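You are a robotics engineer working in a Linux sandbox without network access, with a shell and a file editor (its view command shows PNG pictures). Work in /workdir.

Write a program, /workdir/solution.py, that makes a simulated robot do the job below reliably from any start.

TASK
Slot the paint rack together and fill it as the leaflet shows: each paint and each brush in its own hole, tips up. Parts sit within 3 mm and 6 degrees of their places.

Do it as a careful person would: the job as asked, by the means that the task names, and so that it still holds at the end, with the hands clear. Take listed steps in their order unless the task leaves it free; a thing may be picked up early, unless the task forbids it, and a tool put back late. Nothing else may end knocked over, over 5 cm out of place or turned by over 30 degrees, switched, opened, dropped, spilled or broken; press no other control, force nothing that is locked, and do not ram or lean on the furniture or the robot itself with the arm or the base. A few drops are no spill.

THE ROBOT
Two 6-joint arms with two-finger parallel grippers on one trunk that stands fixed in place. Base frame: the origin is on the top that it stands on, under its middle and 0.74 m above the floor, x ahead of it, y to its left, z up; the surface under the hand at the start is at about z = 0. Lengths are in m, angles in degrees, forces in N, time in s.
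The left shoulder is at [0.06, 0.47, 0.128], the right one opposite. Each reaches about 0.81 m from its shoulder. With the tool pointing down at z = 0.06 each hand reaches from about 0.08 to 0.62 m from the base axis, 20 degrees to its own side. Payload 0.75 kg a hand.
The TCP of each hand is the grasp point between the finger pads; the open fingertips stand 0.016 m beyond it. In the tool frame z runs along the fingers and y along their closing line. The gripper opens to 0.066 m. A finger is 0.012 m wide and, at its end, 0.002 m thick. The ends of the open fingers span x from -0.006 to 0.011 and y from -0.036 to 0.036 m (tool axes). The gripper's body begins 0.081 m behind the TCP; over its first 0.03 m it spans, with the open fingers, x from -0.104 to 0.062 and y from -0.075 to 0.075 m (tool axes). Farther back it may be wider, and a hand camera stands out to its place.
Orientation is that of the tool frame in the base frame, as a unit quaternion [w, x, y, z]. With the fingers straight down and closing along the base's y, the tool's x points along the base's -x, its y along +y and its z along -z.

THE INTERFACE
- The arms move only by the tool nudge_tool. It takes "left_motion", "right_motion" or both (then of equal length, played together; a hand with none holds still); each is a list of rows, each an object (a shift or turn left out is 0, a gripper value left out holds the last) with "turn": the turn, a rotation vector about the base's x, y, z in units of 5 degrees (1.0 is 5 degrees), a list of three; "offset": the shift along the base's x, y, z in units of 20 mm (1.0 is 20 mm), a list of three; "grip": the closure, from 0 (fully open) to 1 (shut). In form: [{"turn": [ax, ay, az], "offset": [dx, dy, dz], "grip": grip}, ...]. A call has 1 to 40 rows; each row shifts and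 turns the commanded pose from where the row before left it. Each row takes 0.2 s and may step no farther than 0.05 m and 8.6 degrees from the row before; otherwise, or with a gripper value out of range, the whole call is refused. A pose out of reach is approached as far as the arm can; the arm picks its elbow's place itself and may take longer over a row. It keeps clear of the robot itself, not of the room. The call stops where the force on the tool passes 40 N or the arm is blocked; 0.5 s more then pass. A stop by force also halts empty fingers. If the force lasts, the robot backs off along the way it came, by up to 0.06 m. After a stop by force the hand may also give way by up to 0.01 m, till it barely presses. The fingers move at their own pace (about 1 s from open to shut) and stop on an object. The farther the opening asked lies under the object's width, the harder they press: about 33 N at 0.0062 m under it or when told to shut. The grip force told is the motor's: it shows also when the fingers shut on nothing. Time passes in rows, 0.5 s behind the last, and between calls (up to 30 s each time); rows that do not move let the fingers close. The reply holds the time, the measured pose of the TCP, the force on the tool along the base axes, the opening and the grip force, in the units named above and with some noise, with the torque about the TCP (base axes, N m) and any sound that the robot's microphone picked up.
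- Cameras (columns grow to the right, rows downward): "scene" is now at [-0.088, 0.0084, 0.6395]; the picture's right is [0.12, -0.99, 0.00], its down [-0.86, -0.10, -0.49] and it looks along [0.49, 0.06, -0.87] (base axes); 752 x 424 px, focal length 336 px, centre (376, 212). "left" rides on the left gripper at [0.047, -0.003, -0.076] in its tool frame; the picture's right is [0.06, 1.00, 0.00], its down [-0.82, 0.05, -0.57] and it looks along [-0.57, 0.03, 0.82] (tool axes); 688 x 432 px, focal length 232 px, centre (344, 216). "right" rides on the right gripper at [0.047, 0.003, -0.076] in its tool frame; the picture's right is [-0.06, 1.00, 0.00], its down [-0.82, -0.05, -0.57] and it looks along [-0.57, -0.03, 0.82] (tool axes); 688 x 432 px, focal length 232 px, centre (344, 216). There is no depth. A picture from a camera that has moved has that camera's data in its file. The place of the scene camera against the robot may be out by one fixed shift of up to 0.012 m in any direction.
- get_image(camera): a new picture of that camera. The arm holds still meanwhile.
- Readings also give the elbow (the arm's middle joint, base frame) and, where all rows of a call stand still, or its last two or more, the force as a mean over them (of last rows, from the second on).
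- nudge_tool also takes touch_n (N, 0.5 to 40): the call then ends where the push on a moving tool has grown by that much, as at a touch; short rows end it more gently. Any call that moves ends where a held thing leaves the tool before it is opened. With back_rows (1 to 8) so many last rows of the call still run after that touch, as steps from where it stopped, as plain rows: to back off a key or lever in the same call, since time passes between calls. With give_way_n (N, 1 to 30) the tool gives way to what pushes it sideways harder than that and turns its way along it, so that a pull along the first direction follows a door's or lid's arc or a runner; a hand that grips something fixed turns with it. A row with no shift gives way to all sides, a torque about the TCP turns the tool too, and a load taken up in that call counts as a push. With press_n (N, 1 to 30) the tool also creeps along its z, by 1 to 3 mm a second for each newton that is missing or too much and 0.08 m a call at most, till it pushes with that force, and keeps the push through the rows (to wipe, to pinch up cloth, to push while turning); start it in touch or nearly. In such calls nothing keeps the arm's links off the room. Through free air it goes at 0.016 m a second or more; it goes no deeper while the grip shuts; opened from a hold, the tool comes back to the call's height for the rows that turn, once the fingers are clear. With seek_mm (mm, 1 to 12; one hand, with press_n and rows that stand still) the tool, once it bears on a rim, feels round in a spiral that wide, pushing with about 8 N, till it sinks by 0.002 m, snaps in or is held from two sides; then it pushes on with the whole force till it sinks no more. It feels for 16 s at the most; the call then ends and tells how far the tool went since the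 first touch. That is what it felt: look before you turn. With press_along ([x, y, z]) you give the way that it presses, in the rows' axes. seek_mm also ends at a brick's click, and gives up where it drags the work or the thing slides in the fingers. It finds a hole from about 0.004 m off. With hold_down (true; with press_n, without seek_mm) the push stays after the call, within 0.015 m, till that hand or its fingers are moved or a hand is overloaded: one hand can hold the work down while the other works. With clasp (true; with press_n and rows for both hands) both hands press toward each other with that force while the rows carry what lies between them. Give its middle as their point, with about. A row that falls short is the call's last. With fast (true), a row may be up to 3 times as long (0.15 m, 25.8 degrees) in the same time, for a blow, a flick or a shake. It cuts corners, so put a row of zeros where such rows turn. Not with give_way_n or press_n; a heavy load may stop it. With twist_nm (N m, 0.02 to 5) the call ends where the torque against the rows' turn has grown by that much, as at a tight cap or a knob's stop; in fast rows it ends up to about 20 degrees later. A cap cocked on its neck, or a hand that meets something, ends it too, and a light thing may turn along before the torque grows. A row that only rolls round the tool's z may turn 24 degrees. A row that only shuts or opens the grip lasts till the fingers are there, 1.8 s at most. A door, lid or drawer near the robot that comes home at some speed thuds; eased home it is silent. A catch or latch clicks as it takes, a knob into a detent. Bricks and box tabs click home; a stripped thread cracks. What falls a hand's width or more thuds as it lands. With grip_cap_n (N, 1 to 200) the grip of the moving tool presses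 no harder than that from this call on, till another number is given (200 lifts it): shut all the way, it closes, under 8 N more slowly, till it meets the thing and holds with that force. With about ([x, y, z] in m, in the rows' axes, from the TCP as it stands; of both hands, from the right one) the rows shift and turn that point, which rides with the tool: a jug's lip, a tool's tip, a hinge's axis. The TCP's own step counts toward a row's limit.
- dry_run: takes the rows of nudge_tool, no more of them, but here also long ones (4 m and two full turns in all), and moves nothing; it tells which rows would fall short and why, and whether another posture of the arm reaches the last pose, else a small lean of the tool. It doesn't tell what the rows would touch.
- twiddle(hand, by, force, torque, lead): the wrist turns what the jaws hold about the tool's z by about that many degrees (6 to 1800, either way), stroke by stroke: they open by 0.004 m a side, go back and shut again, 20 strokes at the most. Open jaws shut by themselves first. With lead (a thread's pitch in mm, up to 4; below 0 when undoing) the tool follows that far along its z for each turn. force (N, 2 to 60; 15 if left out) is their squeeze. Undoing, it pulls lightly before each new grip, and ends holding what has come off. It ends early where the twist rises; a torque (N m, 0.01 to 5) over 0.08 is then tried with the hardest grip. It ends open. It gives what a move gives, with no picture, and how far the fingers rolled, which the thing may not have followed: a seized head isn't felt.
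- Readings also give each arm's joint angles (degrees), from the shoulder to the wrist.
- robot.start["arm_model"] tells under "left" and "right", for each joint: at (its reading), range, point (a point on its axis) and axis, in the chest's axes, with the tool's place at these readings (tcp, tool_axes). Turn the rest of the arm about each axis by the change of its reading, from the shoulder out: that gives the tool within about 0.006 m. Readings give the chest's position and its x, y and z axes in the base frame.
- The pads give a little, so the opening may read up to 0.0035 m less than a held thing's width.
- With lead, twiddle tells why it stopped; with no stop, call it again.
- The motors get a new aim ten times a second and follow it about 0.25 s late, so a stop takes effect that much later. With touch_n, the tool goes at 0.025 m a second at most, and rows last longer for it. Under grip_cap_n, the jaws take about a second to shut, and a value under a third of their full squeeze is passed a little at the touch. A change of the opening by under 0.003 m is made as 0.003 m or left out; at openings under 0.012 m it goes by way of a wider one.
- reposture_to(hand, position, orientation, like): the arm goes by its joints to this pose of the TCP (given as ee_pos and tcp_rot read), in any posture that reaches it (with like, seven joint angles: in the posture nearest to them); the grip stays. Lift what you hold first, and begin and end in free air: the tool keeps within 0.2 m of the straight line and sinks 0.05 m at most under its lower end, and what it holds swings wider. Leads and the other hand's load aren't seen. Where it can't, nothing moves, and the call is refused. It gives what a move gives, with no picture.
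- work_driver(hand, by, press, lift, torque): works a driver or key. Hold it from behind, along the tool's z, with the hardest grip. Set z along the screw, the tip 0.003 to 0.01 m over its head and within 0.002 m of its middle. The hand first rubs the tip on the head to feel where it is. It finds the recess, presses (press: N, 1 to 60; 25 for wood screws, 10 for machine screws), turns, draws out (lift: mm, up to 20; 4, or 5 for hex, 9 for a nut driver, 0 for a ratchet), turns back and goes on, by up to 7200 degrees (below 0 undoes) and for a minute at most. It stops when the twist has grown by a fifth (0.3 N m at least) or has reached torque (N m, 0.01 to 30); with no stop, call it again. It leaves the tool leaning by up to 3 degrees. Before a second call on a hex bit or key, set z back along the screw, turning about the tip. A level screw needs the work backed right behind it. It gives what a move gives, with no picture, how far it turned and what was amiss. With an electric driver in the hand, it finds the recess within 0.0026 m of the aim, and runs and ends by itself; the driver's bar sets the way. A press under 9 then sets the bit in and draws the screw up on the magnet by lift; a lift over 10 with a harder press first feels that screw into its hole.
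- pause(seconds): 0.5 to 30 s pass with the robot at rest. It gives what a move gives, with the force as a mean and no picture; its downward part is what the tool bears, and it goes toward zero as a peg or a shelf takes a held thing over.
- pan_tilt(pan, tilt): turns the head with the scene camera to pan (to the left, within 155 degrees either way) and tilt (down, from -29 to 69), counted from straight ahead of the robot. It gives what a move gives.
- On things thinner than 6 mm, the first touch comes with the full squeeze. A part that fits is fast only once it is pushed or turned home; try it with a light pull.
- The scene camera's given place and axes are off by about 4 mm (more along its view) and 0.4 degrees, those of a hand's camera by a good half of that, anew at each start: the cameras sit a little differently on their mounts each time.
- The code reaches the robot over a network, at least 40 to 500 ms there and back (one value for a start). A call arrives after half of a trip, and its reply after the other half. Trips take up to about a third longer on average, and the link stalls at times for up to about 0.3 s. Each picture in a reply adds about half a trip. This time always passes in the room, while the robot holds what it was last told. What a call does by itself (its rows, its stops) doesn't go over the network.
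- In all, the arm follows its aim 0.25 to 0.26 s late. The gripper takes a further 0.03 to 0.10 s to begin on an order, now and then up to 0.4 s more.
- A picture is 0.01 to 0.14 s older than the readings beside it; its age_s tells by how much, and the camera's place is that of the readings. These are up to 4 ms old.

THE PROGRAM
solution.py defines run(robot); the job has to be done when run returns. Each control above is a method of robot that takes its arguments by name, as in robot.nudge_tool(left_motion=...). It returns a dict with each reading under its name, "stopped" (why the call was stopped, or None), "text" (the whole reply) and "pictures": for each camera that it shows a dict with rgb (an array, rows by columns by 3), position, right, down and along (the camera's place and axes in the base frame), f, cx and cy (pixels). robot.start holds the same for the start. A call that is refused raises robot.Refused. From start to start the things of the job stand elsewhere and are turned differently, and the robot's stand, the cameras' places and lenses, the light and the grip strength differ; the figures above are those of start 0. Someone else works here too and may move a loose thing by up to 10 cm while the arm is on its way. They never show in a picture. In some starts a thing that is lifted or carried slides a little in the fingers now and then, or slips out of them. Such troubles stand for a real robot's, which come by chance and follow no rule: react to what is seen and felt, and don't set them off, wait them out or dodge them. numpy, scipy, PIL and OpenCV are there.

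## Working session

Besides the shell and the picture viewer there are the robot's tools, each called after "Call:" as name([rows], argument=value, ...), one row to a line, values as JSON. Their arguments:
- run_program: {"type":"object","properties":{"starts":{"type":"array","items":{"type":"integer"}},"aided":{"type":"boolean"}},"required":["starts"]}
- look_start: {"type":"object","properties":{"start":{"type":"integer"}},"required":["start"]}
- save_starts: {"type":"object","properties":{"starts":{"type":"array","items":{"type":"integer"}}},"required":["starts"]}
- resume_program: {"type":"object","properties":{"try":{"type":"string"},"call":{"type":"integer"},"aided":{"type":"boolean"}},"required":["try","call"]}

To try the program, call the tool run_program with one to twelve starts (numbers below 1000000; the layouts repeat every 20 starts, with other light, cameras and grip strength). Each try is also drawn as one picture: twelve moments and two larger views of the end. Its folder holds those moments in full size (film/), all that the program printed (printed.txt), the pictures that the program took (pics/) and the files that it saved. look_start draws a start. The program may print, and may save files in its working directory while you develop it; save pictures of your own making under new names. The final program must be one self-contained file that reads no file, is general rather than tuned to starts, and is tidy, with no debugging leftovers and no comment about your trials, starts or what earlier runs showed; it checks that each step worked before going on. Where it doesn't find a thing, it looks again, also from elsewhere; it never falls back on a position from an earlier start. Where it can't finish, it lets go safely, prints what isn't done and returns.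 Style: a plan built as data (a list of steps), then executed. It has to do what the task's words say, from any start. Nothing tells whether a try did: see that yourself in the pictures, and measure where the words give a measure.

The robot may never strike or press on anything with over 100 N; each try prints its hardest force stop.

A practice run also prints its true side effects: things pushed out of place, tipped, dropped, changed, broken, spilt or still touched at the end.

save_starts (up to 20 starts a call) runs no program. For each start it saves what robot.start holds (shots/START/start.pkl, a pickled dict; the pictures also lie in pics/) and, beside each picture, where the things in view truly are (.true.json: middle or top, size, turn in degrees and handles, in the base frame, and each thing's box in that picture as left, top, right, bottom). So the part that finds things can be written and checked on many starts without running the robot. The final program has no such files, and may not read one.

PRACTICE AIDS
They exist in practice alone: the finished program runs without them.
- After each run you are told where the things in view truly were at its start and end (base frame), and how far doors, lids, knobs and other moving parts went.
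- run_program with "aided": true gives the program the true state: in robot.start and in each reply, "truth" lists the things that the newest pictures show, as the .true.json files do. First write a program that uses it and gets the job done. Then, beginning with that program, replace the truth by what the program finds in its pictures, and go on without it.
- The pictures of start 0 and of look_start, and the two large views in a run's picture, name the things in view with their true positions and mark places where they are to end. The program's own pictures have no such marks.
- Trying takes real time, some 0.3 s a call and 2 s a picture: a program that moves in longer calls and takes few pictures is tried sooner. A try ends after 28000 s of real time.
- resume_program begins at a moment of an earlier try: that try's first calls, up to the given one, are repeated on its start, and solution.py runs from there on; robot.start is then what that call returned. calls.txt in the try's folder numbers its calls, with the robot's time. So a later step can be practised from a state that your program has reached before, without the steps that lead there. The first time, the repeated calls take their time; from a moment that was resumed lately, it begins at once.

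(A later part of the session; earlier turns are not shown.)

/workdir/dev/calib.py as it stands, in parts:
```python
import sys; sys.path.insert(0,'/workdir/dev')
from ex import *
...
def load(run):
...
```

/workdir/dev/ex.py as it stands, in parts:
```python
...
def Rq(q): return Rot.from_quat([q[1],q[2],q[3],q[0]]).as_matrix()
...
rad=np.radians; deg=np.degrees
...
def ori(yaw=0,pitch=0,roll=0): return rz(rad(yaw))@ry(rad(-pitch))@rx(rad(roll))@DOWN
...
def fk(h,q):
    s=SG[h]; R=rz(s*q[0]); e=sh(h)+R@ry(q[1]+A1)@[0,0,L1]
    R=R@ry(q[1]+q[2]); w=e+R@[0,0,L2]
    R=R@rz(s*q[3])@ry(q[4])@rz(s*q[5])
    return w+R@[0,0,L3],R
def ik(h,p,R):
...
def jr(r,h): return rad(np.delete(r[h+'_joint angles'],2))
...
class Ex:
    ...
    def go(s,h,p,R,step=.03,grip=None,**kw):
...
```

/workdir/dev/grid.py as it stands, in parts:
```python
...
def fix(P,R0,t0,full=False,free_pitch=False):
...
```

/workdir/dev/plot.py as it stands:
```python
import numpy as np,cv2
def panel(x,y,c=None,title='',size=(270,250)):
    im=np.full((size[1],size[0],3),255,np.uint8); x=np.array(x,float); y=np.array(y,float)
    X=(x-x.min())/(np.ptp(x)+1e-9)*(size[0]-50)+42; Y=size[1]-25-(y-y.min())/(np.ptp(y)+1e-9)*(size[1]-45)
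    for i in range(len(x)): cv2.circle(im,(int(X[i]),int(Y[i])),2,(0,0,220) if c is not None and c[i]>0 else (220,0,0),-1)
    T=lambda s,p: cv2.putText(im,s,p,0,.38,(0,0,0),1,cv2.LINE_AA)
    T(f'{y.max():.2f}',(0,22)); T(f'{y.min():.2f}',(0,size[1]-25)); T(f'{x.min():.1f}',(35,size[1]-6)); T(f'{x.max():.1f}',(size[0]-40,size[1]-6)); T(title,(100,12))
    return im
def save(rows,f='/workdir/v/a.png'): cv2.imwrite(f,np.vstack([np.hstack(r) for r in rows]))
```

View /workdir/v/a.png

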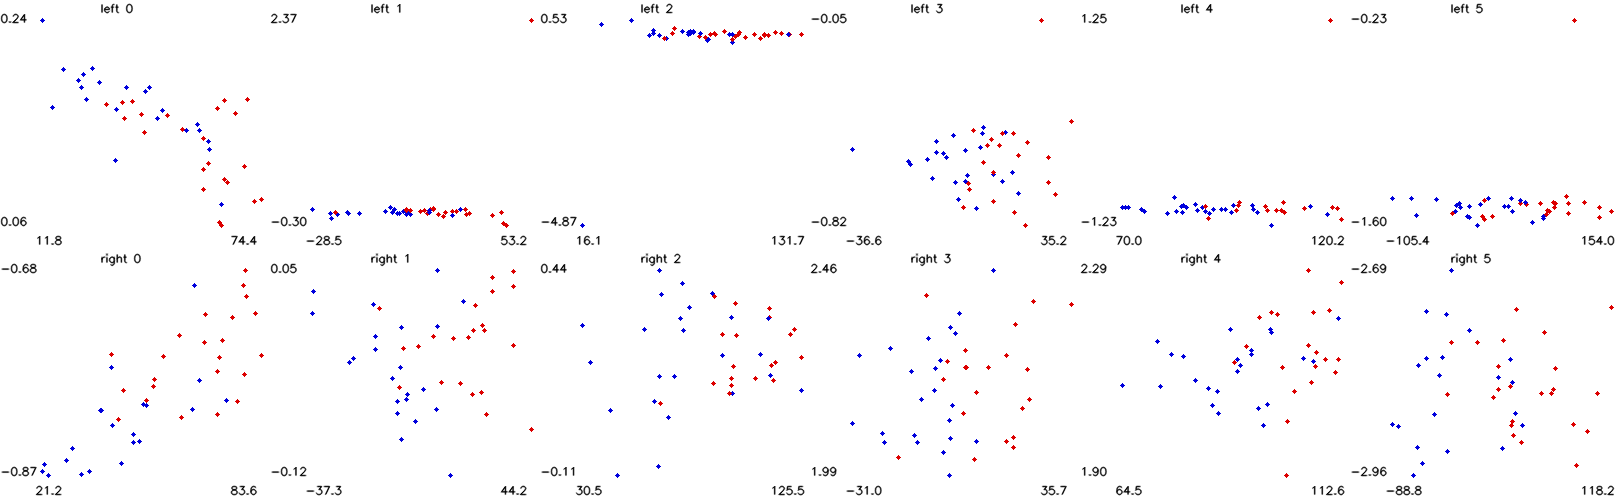

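```bash
cd /workdir; cat > t2.py <<'E'
from dev.calib import *
D=load(sys.argv[1])
def lever(h,q):
    s=SG[h]; R=rz(s*q[0]); S=sh(h); e=S+R@ry(q[1]+A1)@[0,0,L1]; a1=R[:,1]
    R=R@ry(q[1]+q[2]); w=e+R@[0,0,L2]; a3=R[:,2]*s
    R=R@rz(s*q[3]); a4=R[:,1]; R=R@ry(q[4]); g=w+R[:,2]*.09
    ms=[(.8,(S+e)/2),(.7,(e+w)/2),(.9,g)]
    tq=lambda a,o,k: sum(m*np.cross(p-o,[0,0,-9.8])@a for m,p in ms[k:])
    return np.array([0,tq(a1,S,0),tq(a1,e,1),tq(a3,w,2),tq(a4,w,2),0])
for hi,h in enumerate(SG):
    L=[l for l in D['log'] if l['cam']==h and l['info']['frac']>.8 and l['q'][2]>.4]; M,m=D['mount'][h]
    for l in L: l['tq']=lever(h,l['q'])
    for use in ((0,0,0),(1,0,0),(0,1,0),(1,1,0),(1,1,1)):
      def res(x):
        o=[]
        for l in L:
            q=l['q']
            p,R=fk(h,q+x[3:9]+x[19:25]*l['tq']+x[25:31]*(q-[1,0,1.5,0,1.5,0])); B=rv([*x[16:18],0]); p=B@(p-sh(h))+sh(h); R=B@R; C=R@rv(x[12:15])@M; c=p+R@(m+x[9:12])+x[:3]
            o+=[*(c-l['t']*(1+x[15]))*1000,*Rot.from_matrix(C@l['R'].T).as_rotvec()*200]
        return np.r_[o,x[:3]*10,x[9:12]*60,x[12:15]*40,x[15]*100,x[16:19]*(10 if use[0] else 1e6),x[19:25]*(10 if use[1] else 1e6),x[25:31]*(10 if use[2] else 1e6)]
      s=least_squares(res,np.zeros(31),x_scale='jac'); x=s.x
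      print(h,len(L),'base',np.round(x[:3]*1000,1),np.round(deg(x[16:18]),2),'off',np.round(deg(x[3:9]),2),'mount',np.round(x[9:12]*1000,1),np.round(deg(x[12:15]),2),round(x[15],4),'sag',np.round(deg(x[20:24]),3),np.round(s.fun[:6*len(L)].reshape(-1,6).std(0),2))
    print(np.round(x[25:31],4))
E
python3 t2.py 005_start7
```

```text
left 44 base [-17.7  -6.8   0. ] [-0.  0.] off [ 0.15 -0.12  0.1  -0.61 -1.01 -1.48] mount [ 0.  -0.1  0.3] [0.03 0.04 0.  ] 0.0006 sag [ 0. -0.  0. -0.] [0.18 0.17 0.39 0.34 0.15 0.09]
left 44 base [-18.7  -7.1  -0.3] [0.12 0.35] off [ 0.17 -0.37  0.01 -0.75 -0.99 -1.45] mount [-0.1 -0.1  0.3] [0.02 0.05 0.  ] -0.0003 sag [-0. -0. -0. -0.] [0.13 0.13 0.15 0.06 0.08 0.06]
left 44 base [-17.7  -6.9  -0.1] [-0.  0.] off [ 0.15 -0.17  0.28 -0.6  -0.99 -1.48] mount [ 0.  -0.1  0.3] [0.03 0.04 0.  ] 0.0005 sag [ 0.005 -0.051  0.039  0.026] [0.18 0.17 0.38 0.34 0.15 0.1 ]
left 44 base [-18.7  -7.1  -0.4] [0.12 0.35] off [ 0.17 -0.37 -0.04 -0.76 -1.   -1.44] mount [-0.1 -0.1  0.2] [0.02 0.04 0.  ] -0.0003 sag [-0.001  0.015 -0.05  -0.088] [0.13 0.13 0.15 0.06 0.06 0.05]
left 44 base [-18.7  -7.   -0.3] [0.12 0.35] off [ 0.17 -0.38 -0.03 -0.76 -1.01 -1.45] mount [-0.1 -0.1  0.2] [0.02 0.04 0.  ] -0.0002 sag [ 0.005  0.01  -0.032  0.007] [0.12 0.13 0.15 0.06 0.06 0.05]
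[-0.0001 -0.0003  0.0004  0.0003  0.0014  0.0001]
right 44 base [-8.5 -7.4 -1.3] [-0. -0.] off [-0.8  -0.03  0.22  2.21  2.11 -2.86] mount [ 4.9 -0.8 -2.4] [-0.05  0.03  0.01] -0.0012 sag [-0.  0. -0. -0.] [0.19 0.2  0.61 0.45 0.18 0.15]
right 44 base [-7.  -7.9 -0.7] [ 0.14 -0.47] off [-0.82  0.27  0.36  2.47  2.05 -2.9 ] mount [ 5.  -0.8 -2.4] [-0.06  0.01  0.01] -0.0001 sag [ 0.  0.  0. -0.] [0.12 0.13 0.15 0.1  0.07 0.06]
right 44 base [-8.5 -7.5 -1.4] [-0. -0.] off [-0.8   0.   -0.25  2.21  2.09 -2.87] mount [ 4.9 -0.8 -2.6] [-0.05  0.    0.01] -0.0013 sag [-0.003  0.134 -0.213 -0.186] [0.19 0.21 0.59 0.44 0.18 0.14]
right 44 base [-7.  -7.9 -0.7] [ 0.15 -0.47] off [-0.82  0.25  0.27  2.47  2.04 -2.89] mount [ 4.9 -0.8 -2.4] [-0.06  0.01  0.01] -0.0 sag [ 0.003  0.026  0.03  -0.067] [0.12 0.13 0.14 0.09 0.07 0.07]
right 44 base [-7.  -7.9 -0.8] [ 0.14 -0.47] off [-0.82  0.25  0.3   2.47  2.04 -2.89] mount [ 4.9 -0.8 -2.4] [-0.06  0.01  0.01] -0.0001 sag [ 0.     0.023  0.022 -0.098] [0.12 0.13 0.14 0.08 0.07 0.06]
[ 0.0002  0.0001 -0.0004 -0.0001 -0.0006 -0.0001]
```

```bash
cd /workdir
cat > t2.py <<'E'
from dev.calib import *
from dev.plot import *
D=load(sys.argv[1]); h='right'
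L=[l for l in D['log'] if l['cam']==h]
Q=deg([l['q'] for l in L]); E=Q-deg([l['qc'] for l in L]); dr=np.diff(Q,axis=0,prepend=Q[:1])
save([[panel(Q[:,j],E[:,j],dr[:,j],f'{h} {j}') for j in range(6)],[panel(np.arange(len(Q)),E[:,j],dr[:,j],f'{h} {j}') for j in range(6)]])
E
python3 t2.py 005_start7
```

```text
(no output)
```

View /workdir/v/a.png

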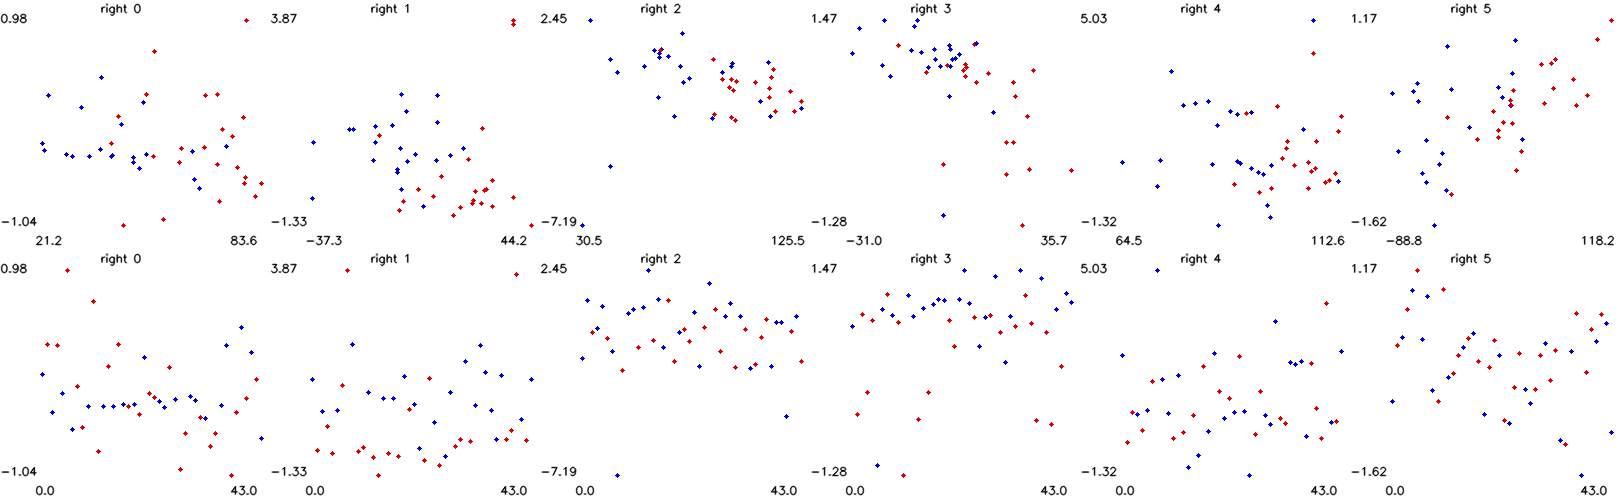

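```bash
cd /workdir; cat > solution.py <<'E'
import sys; sys.path.insert(0,'/workdir/dev')
from ex import *
def run(robot):
    e=Ex(robot); out=[]
    e.go('left',[0.33,0.33,0.25],ori())
    h='right'
    def jrows(qs,tag):
        rows=[]; p0,R0=e.cmd[h]
        for q in qs:
            p,R=fk(h,q); rows.append({'offset':list((p-p0)/.02),'turn':list(Rot.from_matrix(R@R0.T).as_rotvec(degrees=True)/5)}); p0,R0=p,R
        r=robot.nudge_tool(right_motion=rows); e.cmd[h]=(p0,R0)
        out.append((tag,q,r)); 
        print(tag,np.round(deg(jr(r,h)-q),2),np.round((r[h+'_ee_pos']-p0)*1000,1),r[h+'_wrist_force'],r['time'],r['stopped'] or '')
    robot.reposture_to(hand=h,position=[0.3,-0.15,0.22],orientation=[0,0,1,0]); e.cmd[h]=(np.array([.3,-.15,.22]),ori())
    for p,R in (([.3,-.1,.16],ori(20)),([.33,0.03,.14],ori(90)),([.22,-.3,.14],ori(0)),([.3,-.2,.15],ori(-30,20,10))):
        e.go(h,p,R); q=ik(h,np.array(p),R); print('pose',np.round(deg(q)))
        for s in (1,-1,1):
            jrows([q+rad(s*a) for a in (-1.5,-2.5,-2.5,-2,-1.5,-1,-.5,0,0)],f'dir{s:+d}')
        A=rad([.5,1.5,1.3,.8,.9,.8])
        for s in (1,-1):
            jrows([q+s*A*a for a in (1,-.85,.7,-.55,.4,-.25,.1,0)],'dith1')
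        for s in (1,-1):
            jrows([q+s*A*a for a in np.repeat((1,-.85,.7,-.55,.4,-.25,.1,0),2)],'dith2')
    pickle.dump(out,open('log.pkl','wb'))
    print('\n'*3000)
E
```

```text
(no output)
```

Call:
run_program(starts=[7,11])

```text
start 7: the program crashed; ended at 25 s after 10 calls; force stops 0; side effects: none; picture: runs/006_start7/film.png
truly, at the start (base frame, m): slotted rack base middle [0.354, -0.009, 0.011], turned -86.0 degrees; riser block middle [0.21, -0.264, 0.015], turned -94.0 degrees; stepped side panel middle [0.35, 0.212, 0.046], turned -180.0 degrees; stepped side panel middle [0.308, 0.212, 0.046], turned -180.0 degrees; notched back panel middle [0.392, 0.212, 0.055], turned -90.0 degrees; upper hole plate middle [0.385, -0.259, 0.017], turned -94.0 degrees; lower hole plate middle [0.058, -0.208, 0.003], turned 76.0 degrees; black paint dropper middle [0.238, 0.122, 0.04], turned 150.0 degrees; grey paint dropper middle [0.289, 0.319, 0.04], turned 62.0 degrees; white paint dropper middle [0.223, -0.052, 0.04], turned -33.0 degrees; yellow paint dropper middle [0.235, 0.354, 0.04], turned -8.0 degrees; brown paint dropper middle [0.225, -0.124, 0.04], turned 128.0 degrees; green paint dropper middle [0.23, 0.183, 0.04], turned -15.0 degrees; short orange brush middle [0.516, -0.354, 0.074], turned -99.0 degrees; short teal brush middle [0.524, -0.303, 0.074], turned -99.0 degrees; slotted parts holder middle [0.35, 0.212, 0.013], turned -90.0 degrees
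truly, at the end (base frame, m): slotted rack base middle [0.354, -0.009, 0.011], turned -86.0 degrees; riser block middle [0.21, -0.264, 0.015], turned -94.0 degrees; stepped side panel middle [0.35, 0.212, 0.046], turned -180.0 degrees; stepped side panel middle [0.308, 0.212, 0.046], turned -180.0 degrees; notched back panel middle [0.392, 0.212, 0.055], turned -90.0 degrees; upper hole plate middle [0.385, -0.259, 0.017], turned -94.0 degrees; lower hole plate middle [0.058, -0.208, 0.003], turned 76.0 degrees; black paint dropper middle [0.238, 0.122, 0.04], turned 150.0 degrees; grey paint dropper middle [0.289, 0.319, 0.04], turned 62.0 degrees; white paint dropper middle [0.223, -0.052, 0.04], turned -33.0 degrees; yellow paint dropper middle [0.235, 0.354, 0.04], turned -8.0 degrees; brown paint dropper middle [0.225, -0.124, 0.04], turned 128.0 degrees; green paint dropper middle [0.23, 0.183, 0.04], turned -15.0 degrees; short orange brush middle [0.516, -0.354, 0.074], turned -99.0 degrees; ribbed parts rest middle [0.346, -0.256, 0.007], turned -94.0 degrees; slotted parts holder middle [0.35, 0.212, 0.013], turned -90.0 degrees
pose [57. 17. 81.  0. 83. 37.]
dir+1 [-0.13  0.15  0.1   0.   -0.24 -0.33] [ 0.9  0.1 -1.8] [0.4, 0.6, 3.1] 7.0 
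dir-1 [0.07 1.75 1.   0.3  0.16 0.27] [ -3.1  -2.5 -18.7] [1.9, 2.6, -4.8] 9.5 
dir+1 [-0.03  0.35 -0.1  -0.2  -0.14 -0.23] [ 1.1  0.5 -2.2] [0.5, 0.1, 3.4] 12.0 
dith1 [ 0.07  1.05  0.4  -0.1   0.06 -0.13] [ -0.5  -1.  -10.1] [5.3, 7.0, 1.9] 14.4 
dith1 [ 0.07  0.95  0.3  -0.2   0.16 -0.03] [-0.6 -0.8 -8.9] [-0.1, -1.1, -0.8] 16.7 
dith2 [-0.03  0.95  0.5  -0.1  -0.04 -0.23] [ -0.6  -1.5 -10.3] [-2.6, -2.4, -2.6] 20.6 
dith2 [ 0.07  0.95  0.4   0.   -0.04 -0.23] [-0.8 -0.7 -9.7] [4.5, 6.6, 1.6] 24.6 
unreachable right [0.33 0.03 0.14]
AttributeError: 'NoneType' object has no attribute 'degrees'

The above exception was the direct cause of the following exception:

Traceback (most recent call last):
  File "solution.py", line 16, in run
    e.go(h,p,R); q=ik(h,np.array(p),R); print('pose',np.round(deg(q)))
                                                              ~~~^^^
TypeError: loop of ufunc does not support argument 0 of type NoneType which has no callable degrees method

start 11: the program crashed; ended at 23 s after 10 calls; force stops 0; side effects: none; picture: runs/006_start11/film.png
truly, at the start (base frame, m): slotted rack base middle [0.259, 0.054, 0.011], turned 83.0 degrees; riser block middle [0.218, -0.293, 0.015], turned 93.0 degrees; stepped side panel middle [0.347, 0.268, 0.046], turned -175.0 degrees; stepped side panel middle [0.305, 0.264, 0.046], turned -175.0 degrees; notched back panel middle [0.389, 0.272, 0.055], turned -85.0 degrees; upper hole plate middle [0.37, -0.249, 0.017], turned -87.0 degrees; lower hole plate middle [0.292, -0.253, 0.017], turned -87.0 degrees; black paint dropper middle [0.448, 0.084, 0.04], turned -120.0 degrees; grey paint dropper middle [0.542, 0.315, 0.04], turned 177.0 degrees; white paint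 dropper middle [0.388, 0.118, 0.04], turned -82.0 degrees; yellow paint dropper middle [0.188, 0.217, 0.04], turned -13.0 degrees; brown paint dropper middle [0.21, 0.409, 0.04], turned -37.0 degrees; green paint dropper middle [0.373, -0.034, 0.04], turned -19.0 degrees; short orange brush middle [0.509, -0.259, 0.074], turned -102.0 degrees; short teal brush middle [0.52, -0.209, 0.074], turned -102.0 degrees; slotted parts holder middle [0.347, 0.268, 0.013], turned -85.0 degrees
truly, at the end (base frame, m): slotted rack base middle [0.259, 0.054, 0.011], turned 83.0 degrees; riser block middle [0.218, -0.293, 0.015], turned 93.0 degrees; stepped side panel middle [0.347, 0.268, 0.046], turned -175.0 degrees; stepped side panel middle [0.305, 0.264, 0.046], turned -175.0 degrees; notched back panel middle [0.389, 0.272, 0.055], turned -85.0 degrees; upper hole plate middle [0.37, -0.249, 0.017], turned -87.0 degrees; lower hole plate middle [0.292, -0.253, 0.017], turned -87.0 degrees; black paint dropper middle [0.448, 0.084, 0.04], turned -120.0 degrees; grey paint dropper middle [0.542, 0.315, 0.04], turned 177.0 degrees; white paint dropper middle [0.388, 0.118, 0.04], turned -82.0 degrees; yellow paint dropper middle [0.188, 0.217, 0.04], turned -13.0 degrees; brown paint dropper middle [0.21, 0.409, 0.04], turned -37.0 degrees; green paint dropper middle [0.373, -0.034, 0.04], turned -19.0 degrees; short orange brush middle [0.509, -0.259, 0.074], turned -102.0 degrees; ribbed parts rest middle [0.331, -0.251, 0.007], turned -87.0 degrees; slotted parts holder middle [0.347, 0.268, 0.013], turned -85.0 degrees
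pose [57. 17. 81.  0. 83. 37.]
dir+1 [-0.23  0.15  0.4   0.1  -0.44 -0.23] [ 1.6 -1.1 -3.1] [-0.2, -1.0, 3.1] 6.0 
dir-1 [0.07 1.55 1.1  0.   0.16 0.07] [ -2.8  -3.3 -17.5] [1.0, 2.3, -4.8] 8.4 
dir+1 [-0.23  0.25 -0.   -0.1   0.26 -0.23] [ 1.4 -1.6 -2.2] [0.6, -0.2, 2.8] 10.8 
dith1 [-0.03  1.05 -0.1   0.    0.26 -0.13] [ 0.3 -0.2 -7.7] [2.9, 4.9, 4.6] 12.9 
dith1 [ 0.17  0.95 -0.2  -0.1   0.46  0.27] [-0.8  0.6 -6.4] [0.4, 0.8, 1.9] 15.3 
dith2 [-0.13  0.95  0.2   0.1   0.26 -0.33] [ 0.4 -1.9 -8.2] [-2.9, -3.7, -2.3] 19.1 
dith2 [-0.03  1.15  0.3   0.1  -0.14 -0.03] [  0.    0.1 -10.8] [6.2, 9.1, 2.0] 22.9 
unreachable right [0.33 0.03 0.14]
AttributeError: 'NoneType' object has no attribute 'degrees'

The above exception was the direct cause of the following exception:

Traceback (most recent call last):
  File "solution.py", line 16, in run
    e.go(h,p,R); q=ik(h,np.array(p),R); print('pose',np.round(deg(q)))
                                                              ~~~^^^
TypeError: loop of ufunc does not support argument 0 of type NoneType which has no callable degrees method
```

```bash
cd /workdir; python3 - <<'E'
s=open('solution.py').read()
s=s.replace("[.33,0.03,.14]","[.33,0.0,.1]").replace("([.3,-.1,.16],ori(20)),","")
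s=s.replace("""        for s in (1,-1):
            jrows([q+s*A*a for a in np.repeat((1,-.85,.7,-.55,.4,-.25,.1,0),2)],'dith2')
""","""        for s in (1,1,1,1):
            jrows([q+s*A*a for a in (1,-.85,.7,-.55,.4,-.25,.1,0)],'dith1')
        for n in (1,1,20,20):
            jrows([q]*n,'still')
""")
open('solution.py','w').write(s)
E
```

```text
(no output)
```

Call:
run_program(starts=[19], aided=true)

```text
start 19: the program ran to its end; ended at 106 s after 44 calls; force stops 0; side effects: none; picture: runs/007_start19/film.png
truly, at the start (base frame, m): slotted rack base middle [0.327, -0.025, 0.011], turned -67.0 degrees; riser block middle [0.055, -0.183, 0.015], turned -34.0 degrees; stepped side panel middle [0.371, 0.22, 0.046], turned -180.0 degrees; stepped side panel middle [0.329, 0.22, 0.046], turned -180.0 degrees; notched back panel middle [0.413, 0.22, 0.055], turned -90.0 degrees; upper hole plate middle [0.309, -0.287, 0.017], turned -75.0 degrees; lower hole plate middle [0.233, -0.307, 0.017], turned -75.0 degrees; black paint dropper middle [0.16, 0.34, 0.04], turned -30.0 degrees; grey paint dropper middle [0.182, 0.064, 0.04], turned -12.0 degrees; white paint dropper middle [0.341, 0.322, 0.04], turned -132.0 degrees; yellow paint dropper middle [0.213, 0.146, 0.04], turned -160.0 degrees; brown paint dropper middle [0.143, 0.267, 0.04], turned 39.0 degrees; green paint dropper middle [0.36, 0.377, 0.04], turned -121.0 degrees; short orange brush middle [0.521, -0.35, 0.074], turned -84.0 degrees; short teal brush middle [0.515, -0.298, 0.074], turned -84.0 degrees; leaflet middle [0.577, -0.016, 0.133], turned -95.0 degrees
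truly, at the end (base frame, m): slotted rack base middle [0.327, -0.025, 0.011], turned -67.0 degrees; riser block middle [0.055, -0.183, 0.015], turned -34.0 degrees; stepped side panel middle [0.371, 0.22, 0.046], turned -180.0 degrees; stepped side panel middle [0.329, 0.22, 0.046], turned -180.0 degrees; notched back panel middle [0.413, 0.22, 0.055], turned -90.0 degrees; upper hole plate middle [0.309, -0.287, 0.017], turned -75.0 degrees; lower hole plate middle [0.233, -0.307, 0.017], turned -75.0 degrees; black paint dropper middle [0.16, 0.34, 0.04], turned -30.0 degrees; grey paint dropper middle [0.182, 0.064, 0.04], turned -12.0 degrees; white paint dropper middle [0.341, 0.322, 0.04], turned -132.0 degrees; yellow paint dropper middle [0.213, 0.146, 0.04], turned -160.0 degrees; brown paint dropper middle [0.143, 0.267, 0.04], turned 39.0 degrees; green paint dropper middle [0.36, 0.377, 0.04], turned -121.0 degrees; short orange brush middle [0.521, -0.35, 0.074], turned -84.0 degrees; short teal brush middle [0.515, -0.298, 0.074], turned -84.0 degrees; ribbed parts rest middle [0.271, -0.297, 0.007], turned -75.0 degrees
```

```bash
cd /workdir; grep . runs/007*/printed.txt
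```

```text
pose [ 60.  41.  52.   0.  87. -30.]
dir+1 [ 0.08  0.2   0.26 -0.4  -0.17  0.08] [ 0.4 -0.6 -3.3] [0.4, -0.3, 3.3] 8.3 
dir-1 [ 0.08  1.5   1.56  0.2  -0.27  0.08] [ -4.1  -4.4 -22. ] [3.6, 6.7, -2.5] 10.8 
dir+1 [ 0.08  0.2   0.16 -0.2  -0.37  0.08] [ 0.3  0.1 -3.6] [1.2, 0.7, 2.3] 13.2 
dith1 [ 0.08  1.3   0.66  0.    0.23 -0.02] [ -3.1  -3.2 -15.7] [-5.8, -8.9, -4.4] 15.5 
dith1 [-0.02  1.1   0.26 -0.1   0.43  0.08] [ -0.9  -3.  -12.4] [-1.1, -1.9, -1.3] 17.7 
dith1 [-0.02  1.1  -0.14  0.    0.63 -0.12] [ -1.   -2.  -10.4] [-8.6, -15.3, -3.4] 20.0 
dith1 [-0.02  1.4  -0.24  0.    0.33 -0.12] [ -0.8  -1.  -12.1] [-0.1, -2.0, -0.8] 22.2 
dith1 [-0.02  1.4   0.66  0.    0.03 -0.22] [ -1.5  -3.2 -16.6] [-2.6, -5.2, -4.0] 24.5 
dith1 [ 0.08  1.3   1.06  0.   -0.07  0.18] [ -2.8  -3.7 -18. ] [-2.7, -2.4, -4.7] 26.8 
still [0.08 1.3  0.86 0.   0.13 0.18] [ -3.   -3.6 -17. ] [-3.7, -6.1, -4.2] 27.6 
still [0.08 1.3  0.86 0.   0.13 0.18] [ -2.9  -3.5 -16.8] [-2.3, -5.8, -3.7] 28.5 
still [0.08 1.3  0.66 0.   0.23 0.18] [ -2.7  -3.2 -15.5] [-0.8, -0.9, -2.5] 33.1 
still [0.08 1.2  0.66 0.1  0.23 0.18] [ -2.4  -2.9 -14.9] [0.0, 0.9, -1.5] 37.8 
pose [ 47. -21. 129.   0.  73.  47.]
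dir+1 [-0.04  0.08  0.05  0.   -0.23 -0.24] [ 0.9  0.5 -0.2] [1.3, 1.6, 2.3] 43.5 
dir-1 [-0.14  0.88  0.65  0.3   0.67  0.06] [-4.  -3.3 -6.3] [1.5, 1.5, -5.0] 45.9 
dir+1 [-0.34 -0.22  0.25  0.   -0.23 -0.64] [ 0.8 -0.9 -0. ] [2.7, -0.4, 2.4] 48.3 
dith1 [-0.14  0.58  0.35  0.1   0.27 -0.24] [-1.6 -2.4 -4.2] [-1.3, -1.2, -3.8] 50.5 
dith1 [-0.04  0.18  0.25  0.    0.47 -0.24] [-1.8 -2.  -2.2] [-5.0, -3.6, -3.3] 52.8 
dith1 [0.16 0.18 0.35 0.1  0.57 0.26] [-3.2 -2.2 -2.4] [-0.1, -0.8, -1.7] 55.0 
dith1 [0.06 0.18 0.35 0.   0.37 0.16] [-2.2 -2.1 -2.3] [-1.6, -2.3, 0.8] 57.2 
dith1 [0.06 0.38 0.05 0.   0.27 0.36] [-1.  -0.7 -1.8] [1.0, 0.2, -0.3] 59.5 
dith1 [ 0.06  0.38  0.25  0.2   0.27 -0.14] [-1.9 -1.  -2.7] [-2.1, -2.8, -3.4] 61.7 
still [ 0.06  0.38  0.25  0.2   0.27 -0.14] [-1.8 -0.9 -2.7] [-1.0, -2.9, -3.0] 62.5 
still [ 0.06  0.38  0.25  0.2   0.27 -0.14] [-1.8 -0.9 -2.6] [-2.3, -1.5, -2.5] 63.4 
still [ 0.06  0.38  0.15  0.2   0.37 -0.14] [-1.6 -0.7 -2.3] [-1.1, -1.7, -1.1] 68.0 
still [ 0.06  0.38  0.05  0.2   0.37 -0.14] [-1.7 -0.6 -2.4] [-1.8, -1.1, -2.2] 72.7 
pose [ 59.  -5. 113. -22.  62.  96.]
dir+1 [-0.2   0.2  -0.26  0.1   0.18 -0.08] [ 1.  -0.1 -0.2] [1.4, 0.8, 3.5] 77.0 
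dir-1 [0.2  1.2  0.54 0.5  0.58 0.02] [ -4.1  -2.4 -10.9] [-0.4, 1.3, -4.2] 79.5 
dir+1 [-0.1  -0.1  -0.26  0.1   0.28 -0.28] [0.5 0.2 1.8] [0.8, 0.3, 4.2] 81.9 
dith1 [ 0.2   0.9   0.04  0.2   0.48 -0.08] [-2.3 -0.6 -6.1] [1.5, 0.4, -1.0] 84.2 
dith1 [ 0.1   0.6   0.04  0.1   0.38 -0.08] [-1.  -0.5 -4.2] [-1.4, -2.4, -1.3] 86.4 
dith1 [ 0.2   0.7  -0.06  0.3   0.68 -0.08] [-2.3 -0.5 -4.7] [0.4, 1.2, -0.3] 88.6 
dith1 [0.1  0.6  0.44 0.4  0.38 0.02] [-2.7 -2.3 -6.8] [-2.7, -3.4, -3.2] 91.0 
dith1 [0.4  1.1  0.14 0.1  0.28 0.52] [-2.6  0.2 -7.8] [5.2, 9.0, 1.0] 93.2 
dith1 [0.2  0.8  0.24 0.4  0.48 0.02] [-3.  -1.  -6.6] [-1.6, -1.6, -2.7] 95.5 
still [0.2  0.8  0.24 0.4  0.48 0.02] [-2.9 -0.9 -6.5] [0.9, -0.1, -0.8] 96.3 
still [0.2  0.8  0.14 0.4  0.48 0.02] [-2.9 -0.9 -6.4] [0.2, -0.3, -0.4] 97.1 
still [0.2  0.8  0.14 0.3  0.48 0.02] [-2.4 -0.6 -6. ] [-0.1, 0.8, -0.7] 101.8 
still [0.2  0.7  0.14 0.3  0.48 0.02] [-2.2 -0.5 -5.7] [-0.5, 0.5, -1.2] 106.4 
```

```bash
cd /workdir; cat > solution.py <<'E'
import sys; sys.path.insert(0,'/workdir/dev')
from ex import *
def run(robot):
    e=Ex(robot); out=[]
    e.go('left',[0.33,0.33,0.25],ori())
    h='right'
    def jrows(qs,tag):
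        rows=[]; p0,R0=e.cmd[h]
        for q in qs:
            p,R=fk(h,q); rows.append({'offset':list((p-p0)/.02),'turn':list(Rot.from_matrix(R@R0.T).as_rotvec(degrees=True)/5)}); p0,R0=p,R
        r=robot.nudge_tool(right_motion=rows); e.cmd[h]=(p0,R0); r.pop('truth',0)
        out.append((tag,q,r))
    robot.reposture_to(hand=h,position=[0.3,-0.15,0.22],orientation=[0,0,1,0]); e.cmd[h]=(np.array([.3,-.15,.22]),ori())
    p,R=[.3,-.05,.1],ori(30)
    e.go(h,p,R); q=ik(h,np.array(p),R)
    A=rad([.5,1,1,1,1,1])
    for st,n in ((.1,25),(.3,12),(1,6)):
        for s in (1,-1,1,-1):
            for i in range(n):
                q=q+s*st*A*[1,1,-1,1,1,1]; jrows([q],st)
    pickle.dump(out,open('log.pkl','wb'))
E
cat > t2.py <<'E'
from dev.calib import *
from dev.plot import *
import glob
O=pickle.load(open(sorted(glob.glob('runs/*/log.pkl'))[-1],'rb')); h='right'
def jac(h,q):
    p,R=fk(h,q); J=[]
    for j in range(6):
        d=np.zeros(6); d[j]=1e-6; p1,R1=fk(h,q+d); J.append(np.r_[p1-p,Rot.from_matrix(R1@R.T).as_rotvec()]/1e-6)
    return np.array(J).T
def best(r):
    q=jr(r,h); J=jac(h,q); p,R=fk(h,q)
    A=np.vstack([J[:3]/1e-4,J[3:]/6e-4,np.eye(6)/5e-4]); b=np.r_[(r[h+'_ee_pos']-p)/1e-4,Rot.from_matrix(Rq(r[h+'_tcp_rot'])@R.T).as_rotvec()/6e-4,np.zeros(6)]
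    return q+np.linalg.lstsq(A,b,rcond=None)[0]
Q=np.array([best(r) for t,q,r in O]); C=np.array([q for t,q,r in O]); E=deg(C-Q); dr=np.diff(C,axis=0,prepend=C[:1])
T=np.array([jac(h,q).T@np.r_[r[h+'_wrist_force'],r[h+'_ft_torque']] for (t,c,r),q in zip(O,Q)])
N=np.arange(len(Q))
save([[panel(N,E[:,j],dr[:,j],f'cmd-read {j}',(800,170)),panel(N,-T[:,j],dr[:,j],f'tau {j}',(800,170))] for j in range(6)])
E
```

```text
(no output)
```

Call:
run_program(starts=[19], aided=true)

```text
start 19: the program ran to its end; ended at 152 s after 175 calls; force stops 0; side effects: none; picture: runs/008_start19/film.png
truly, at the start (base frame, m): slotted rack base middle [0.327, -0.025, 0.011], turned -67.0 degrees; riser block middle [0.055, -0.183, 0.015], turned -34.0 degrees; stepped side panel middle [0.371, 0.22, 0.046], turned -180.0 degrees; stepped side panel middle [0.329, 0.22, 0.046], turned -180.0 degrees; notched back panel middle [0.413, 0.22, 0.055], turned -90.0 degrees; upper hole plate middle [0.309, -0.287, 0.017], turned -75.0 degrees; lower hole plate middle [0.233, -0.307, 0.017], turned -75.0 degrees; black paint dropper middle [0.16, 0.34, 0.04], turned -30.0 degrees; grey paint dropper middle [0.182, 0.064, 0.04], turned -12.0 degrees; white paint dropper middle [0.341, 0.322, 0.04], turned -132.0 degrees; yellow paint dropper middle [0.213, 0.146, 0.04], turned -160.0 degrees; brown paint dropper middle [0.143, 0.267, 0.04], turned 39.0 degrees; green paint dropper middle [0.36, 0.377, 0.04], turned -121.0 degrees; short orange brush middle [0.521, -0.35, 0.074], turned -84.0 degrees; short teal brush middle [0.515, -0.298, 0.074], turned -84.0 degrees; leaflet middle [0.577, -0.016, 0.133], turned -95.0 degrees
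truly, at the end (base frame, m): slotted rack base middle [0.327, -0.025, 0.011], turned -67.0 degrees; riser block middle [0.055, -0.183, 0.015], turned -34.0 degrees; stepped side panel middle [0.371, 0.22, 0.046], turned -180.0 degrees; stepped side panel middle [0.329, 0.22, 0.046], turned -180.0 degrees; notched back panel middle [0.413, 0.22, 0.055], turned -90.0 degrees; upper hole plate middle [0.309, -0.287, 0.017], turned -75.0 degrees; lower hole plate middle [0.233, -0.307, 0.017], turned -75.0 degrees; black paint dropper middle [0.16, 0.34, 0.04], turned -30.0 degrees; grey paint dropper middle [0.182, 0.064, 0.04], turned -12.0 degrees; white paint dropper middle [0.341, 0.322, 0.04], turned -132.0 degrees; yellow paint dropper middle [0.213, 0.146, 0.04], turned -160.0 degrees; brown paint dropper middle [0.143, 0.267, 0.04], turned 39.0 degrees; green paint dropper middle [0.36, 0.377, 0.04], turned -121.0 degrees; short orange brush middle [0.521, -0.35, 0.074], turned -84.0 degrees; short teal brush middle [0.515, -0.298, 0.074], turned -84.0 degrees; ribbed parts rest middle [0.271, -0.297, 0.007], turned -75.0 degrees
```

```bash
cd /workdir; python3 t2.py
```

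```text
(no output)
```

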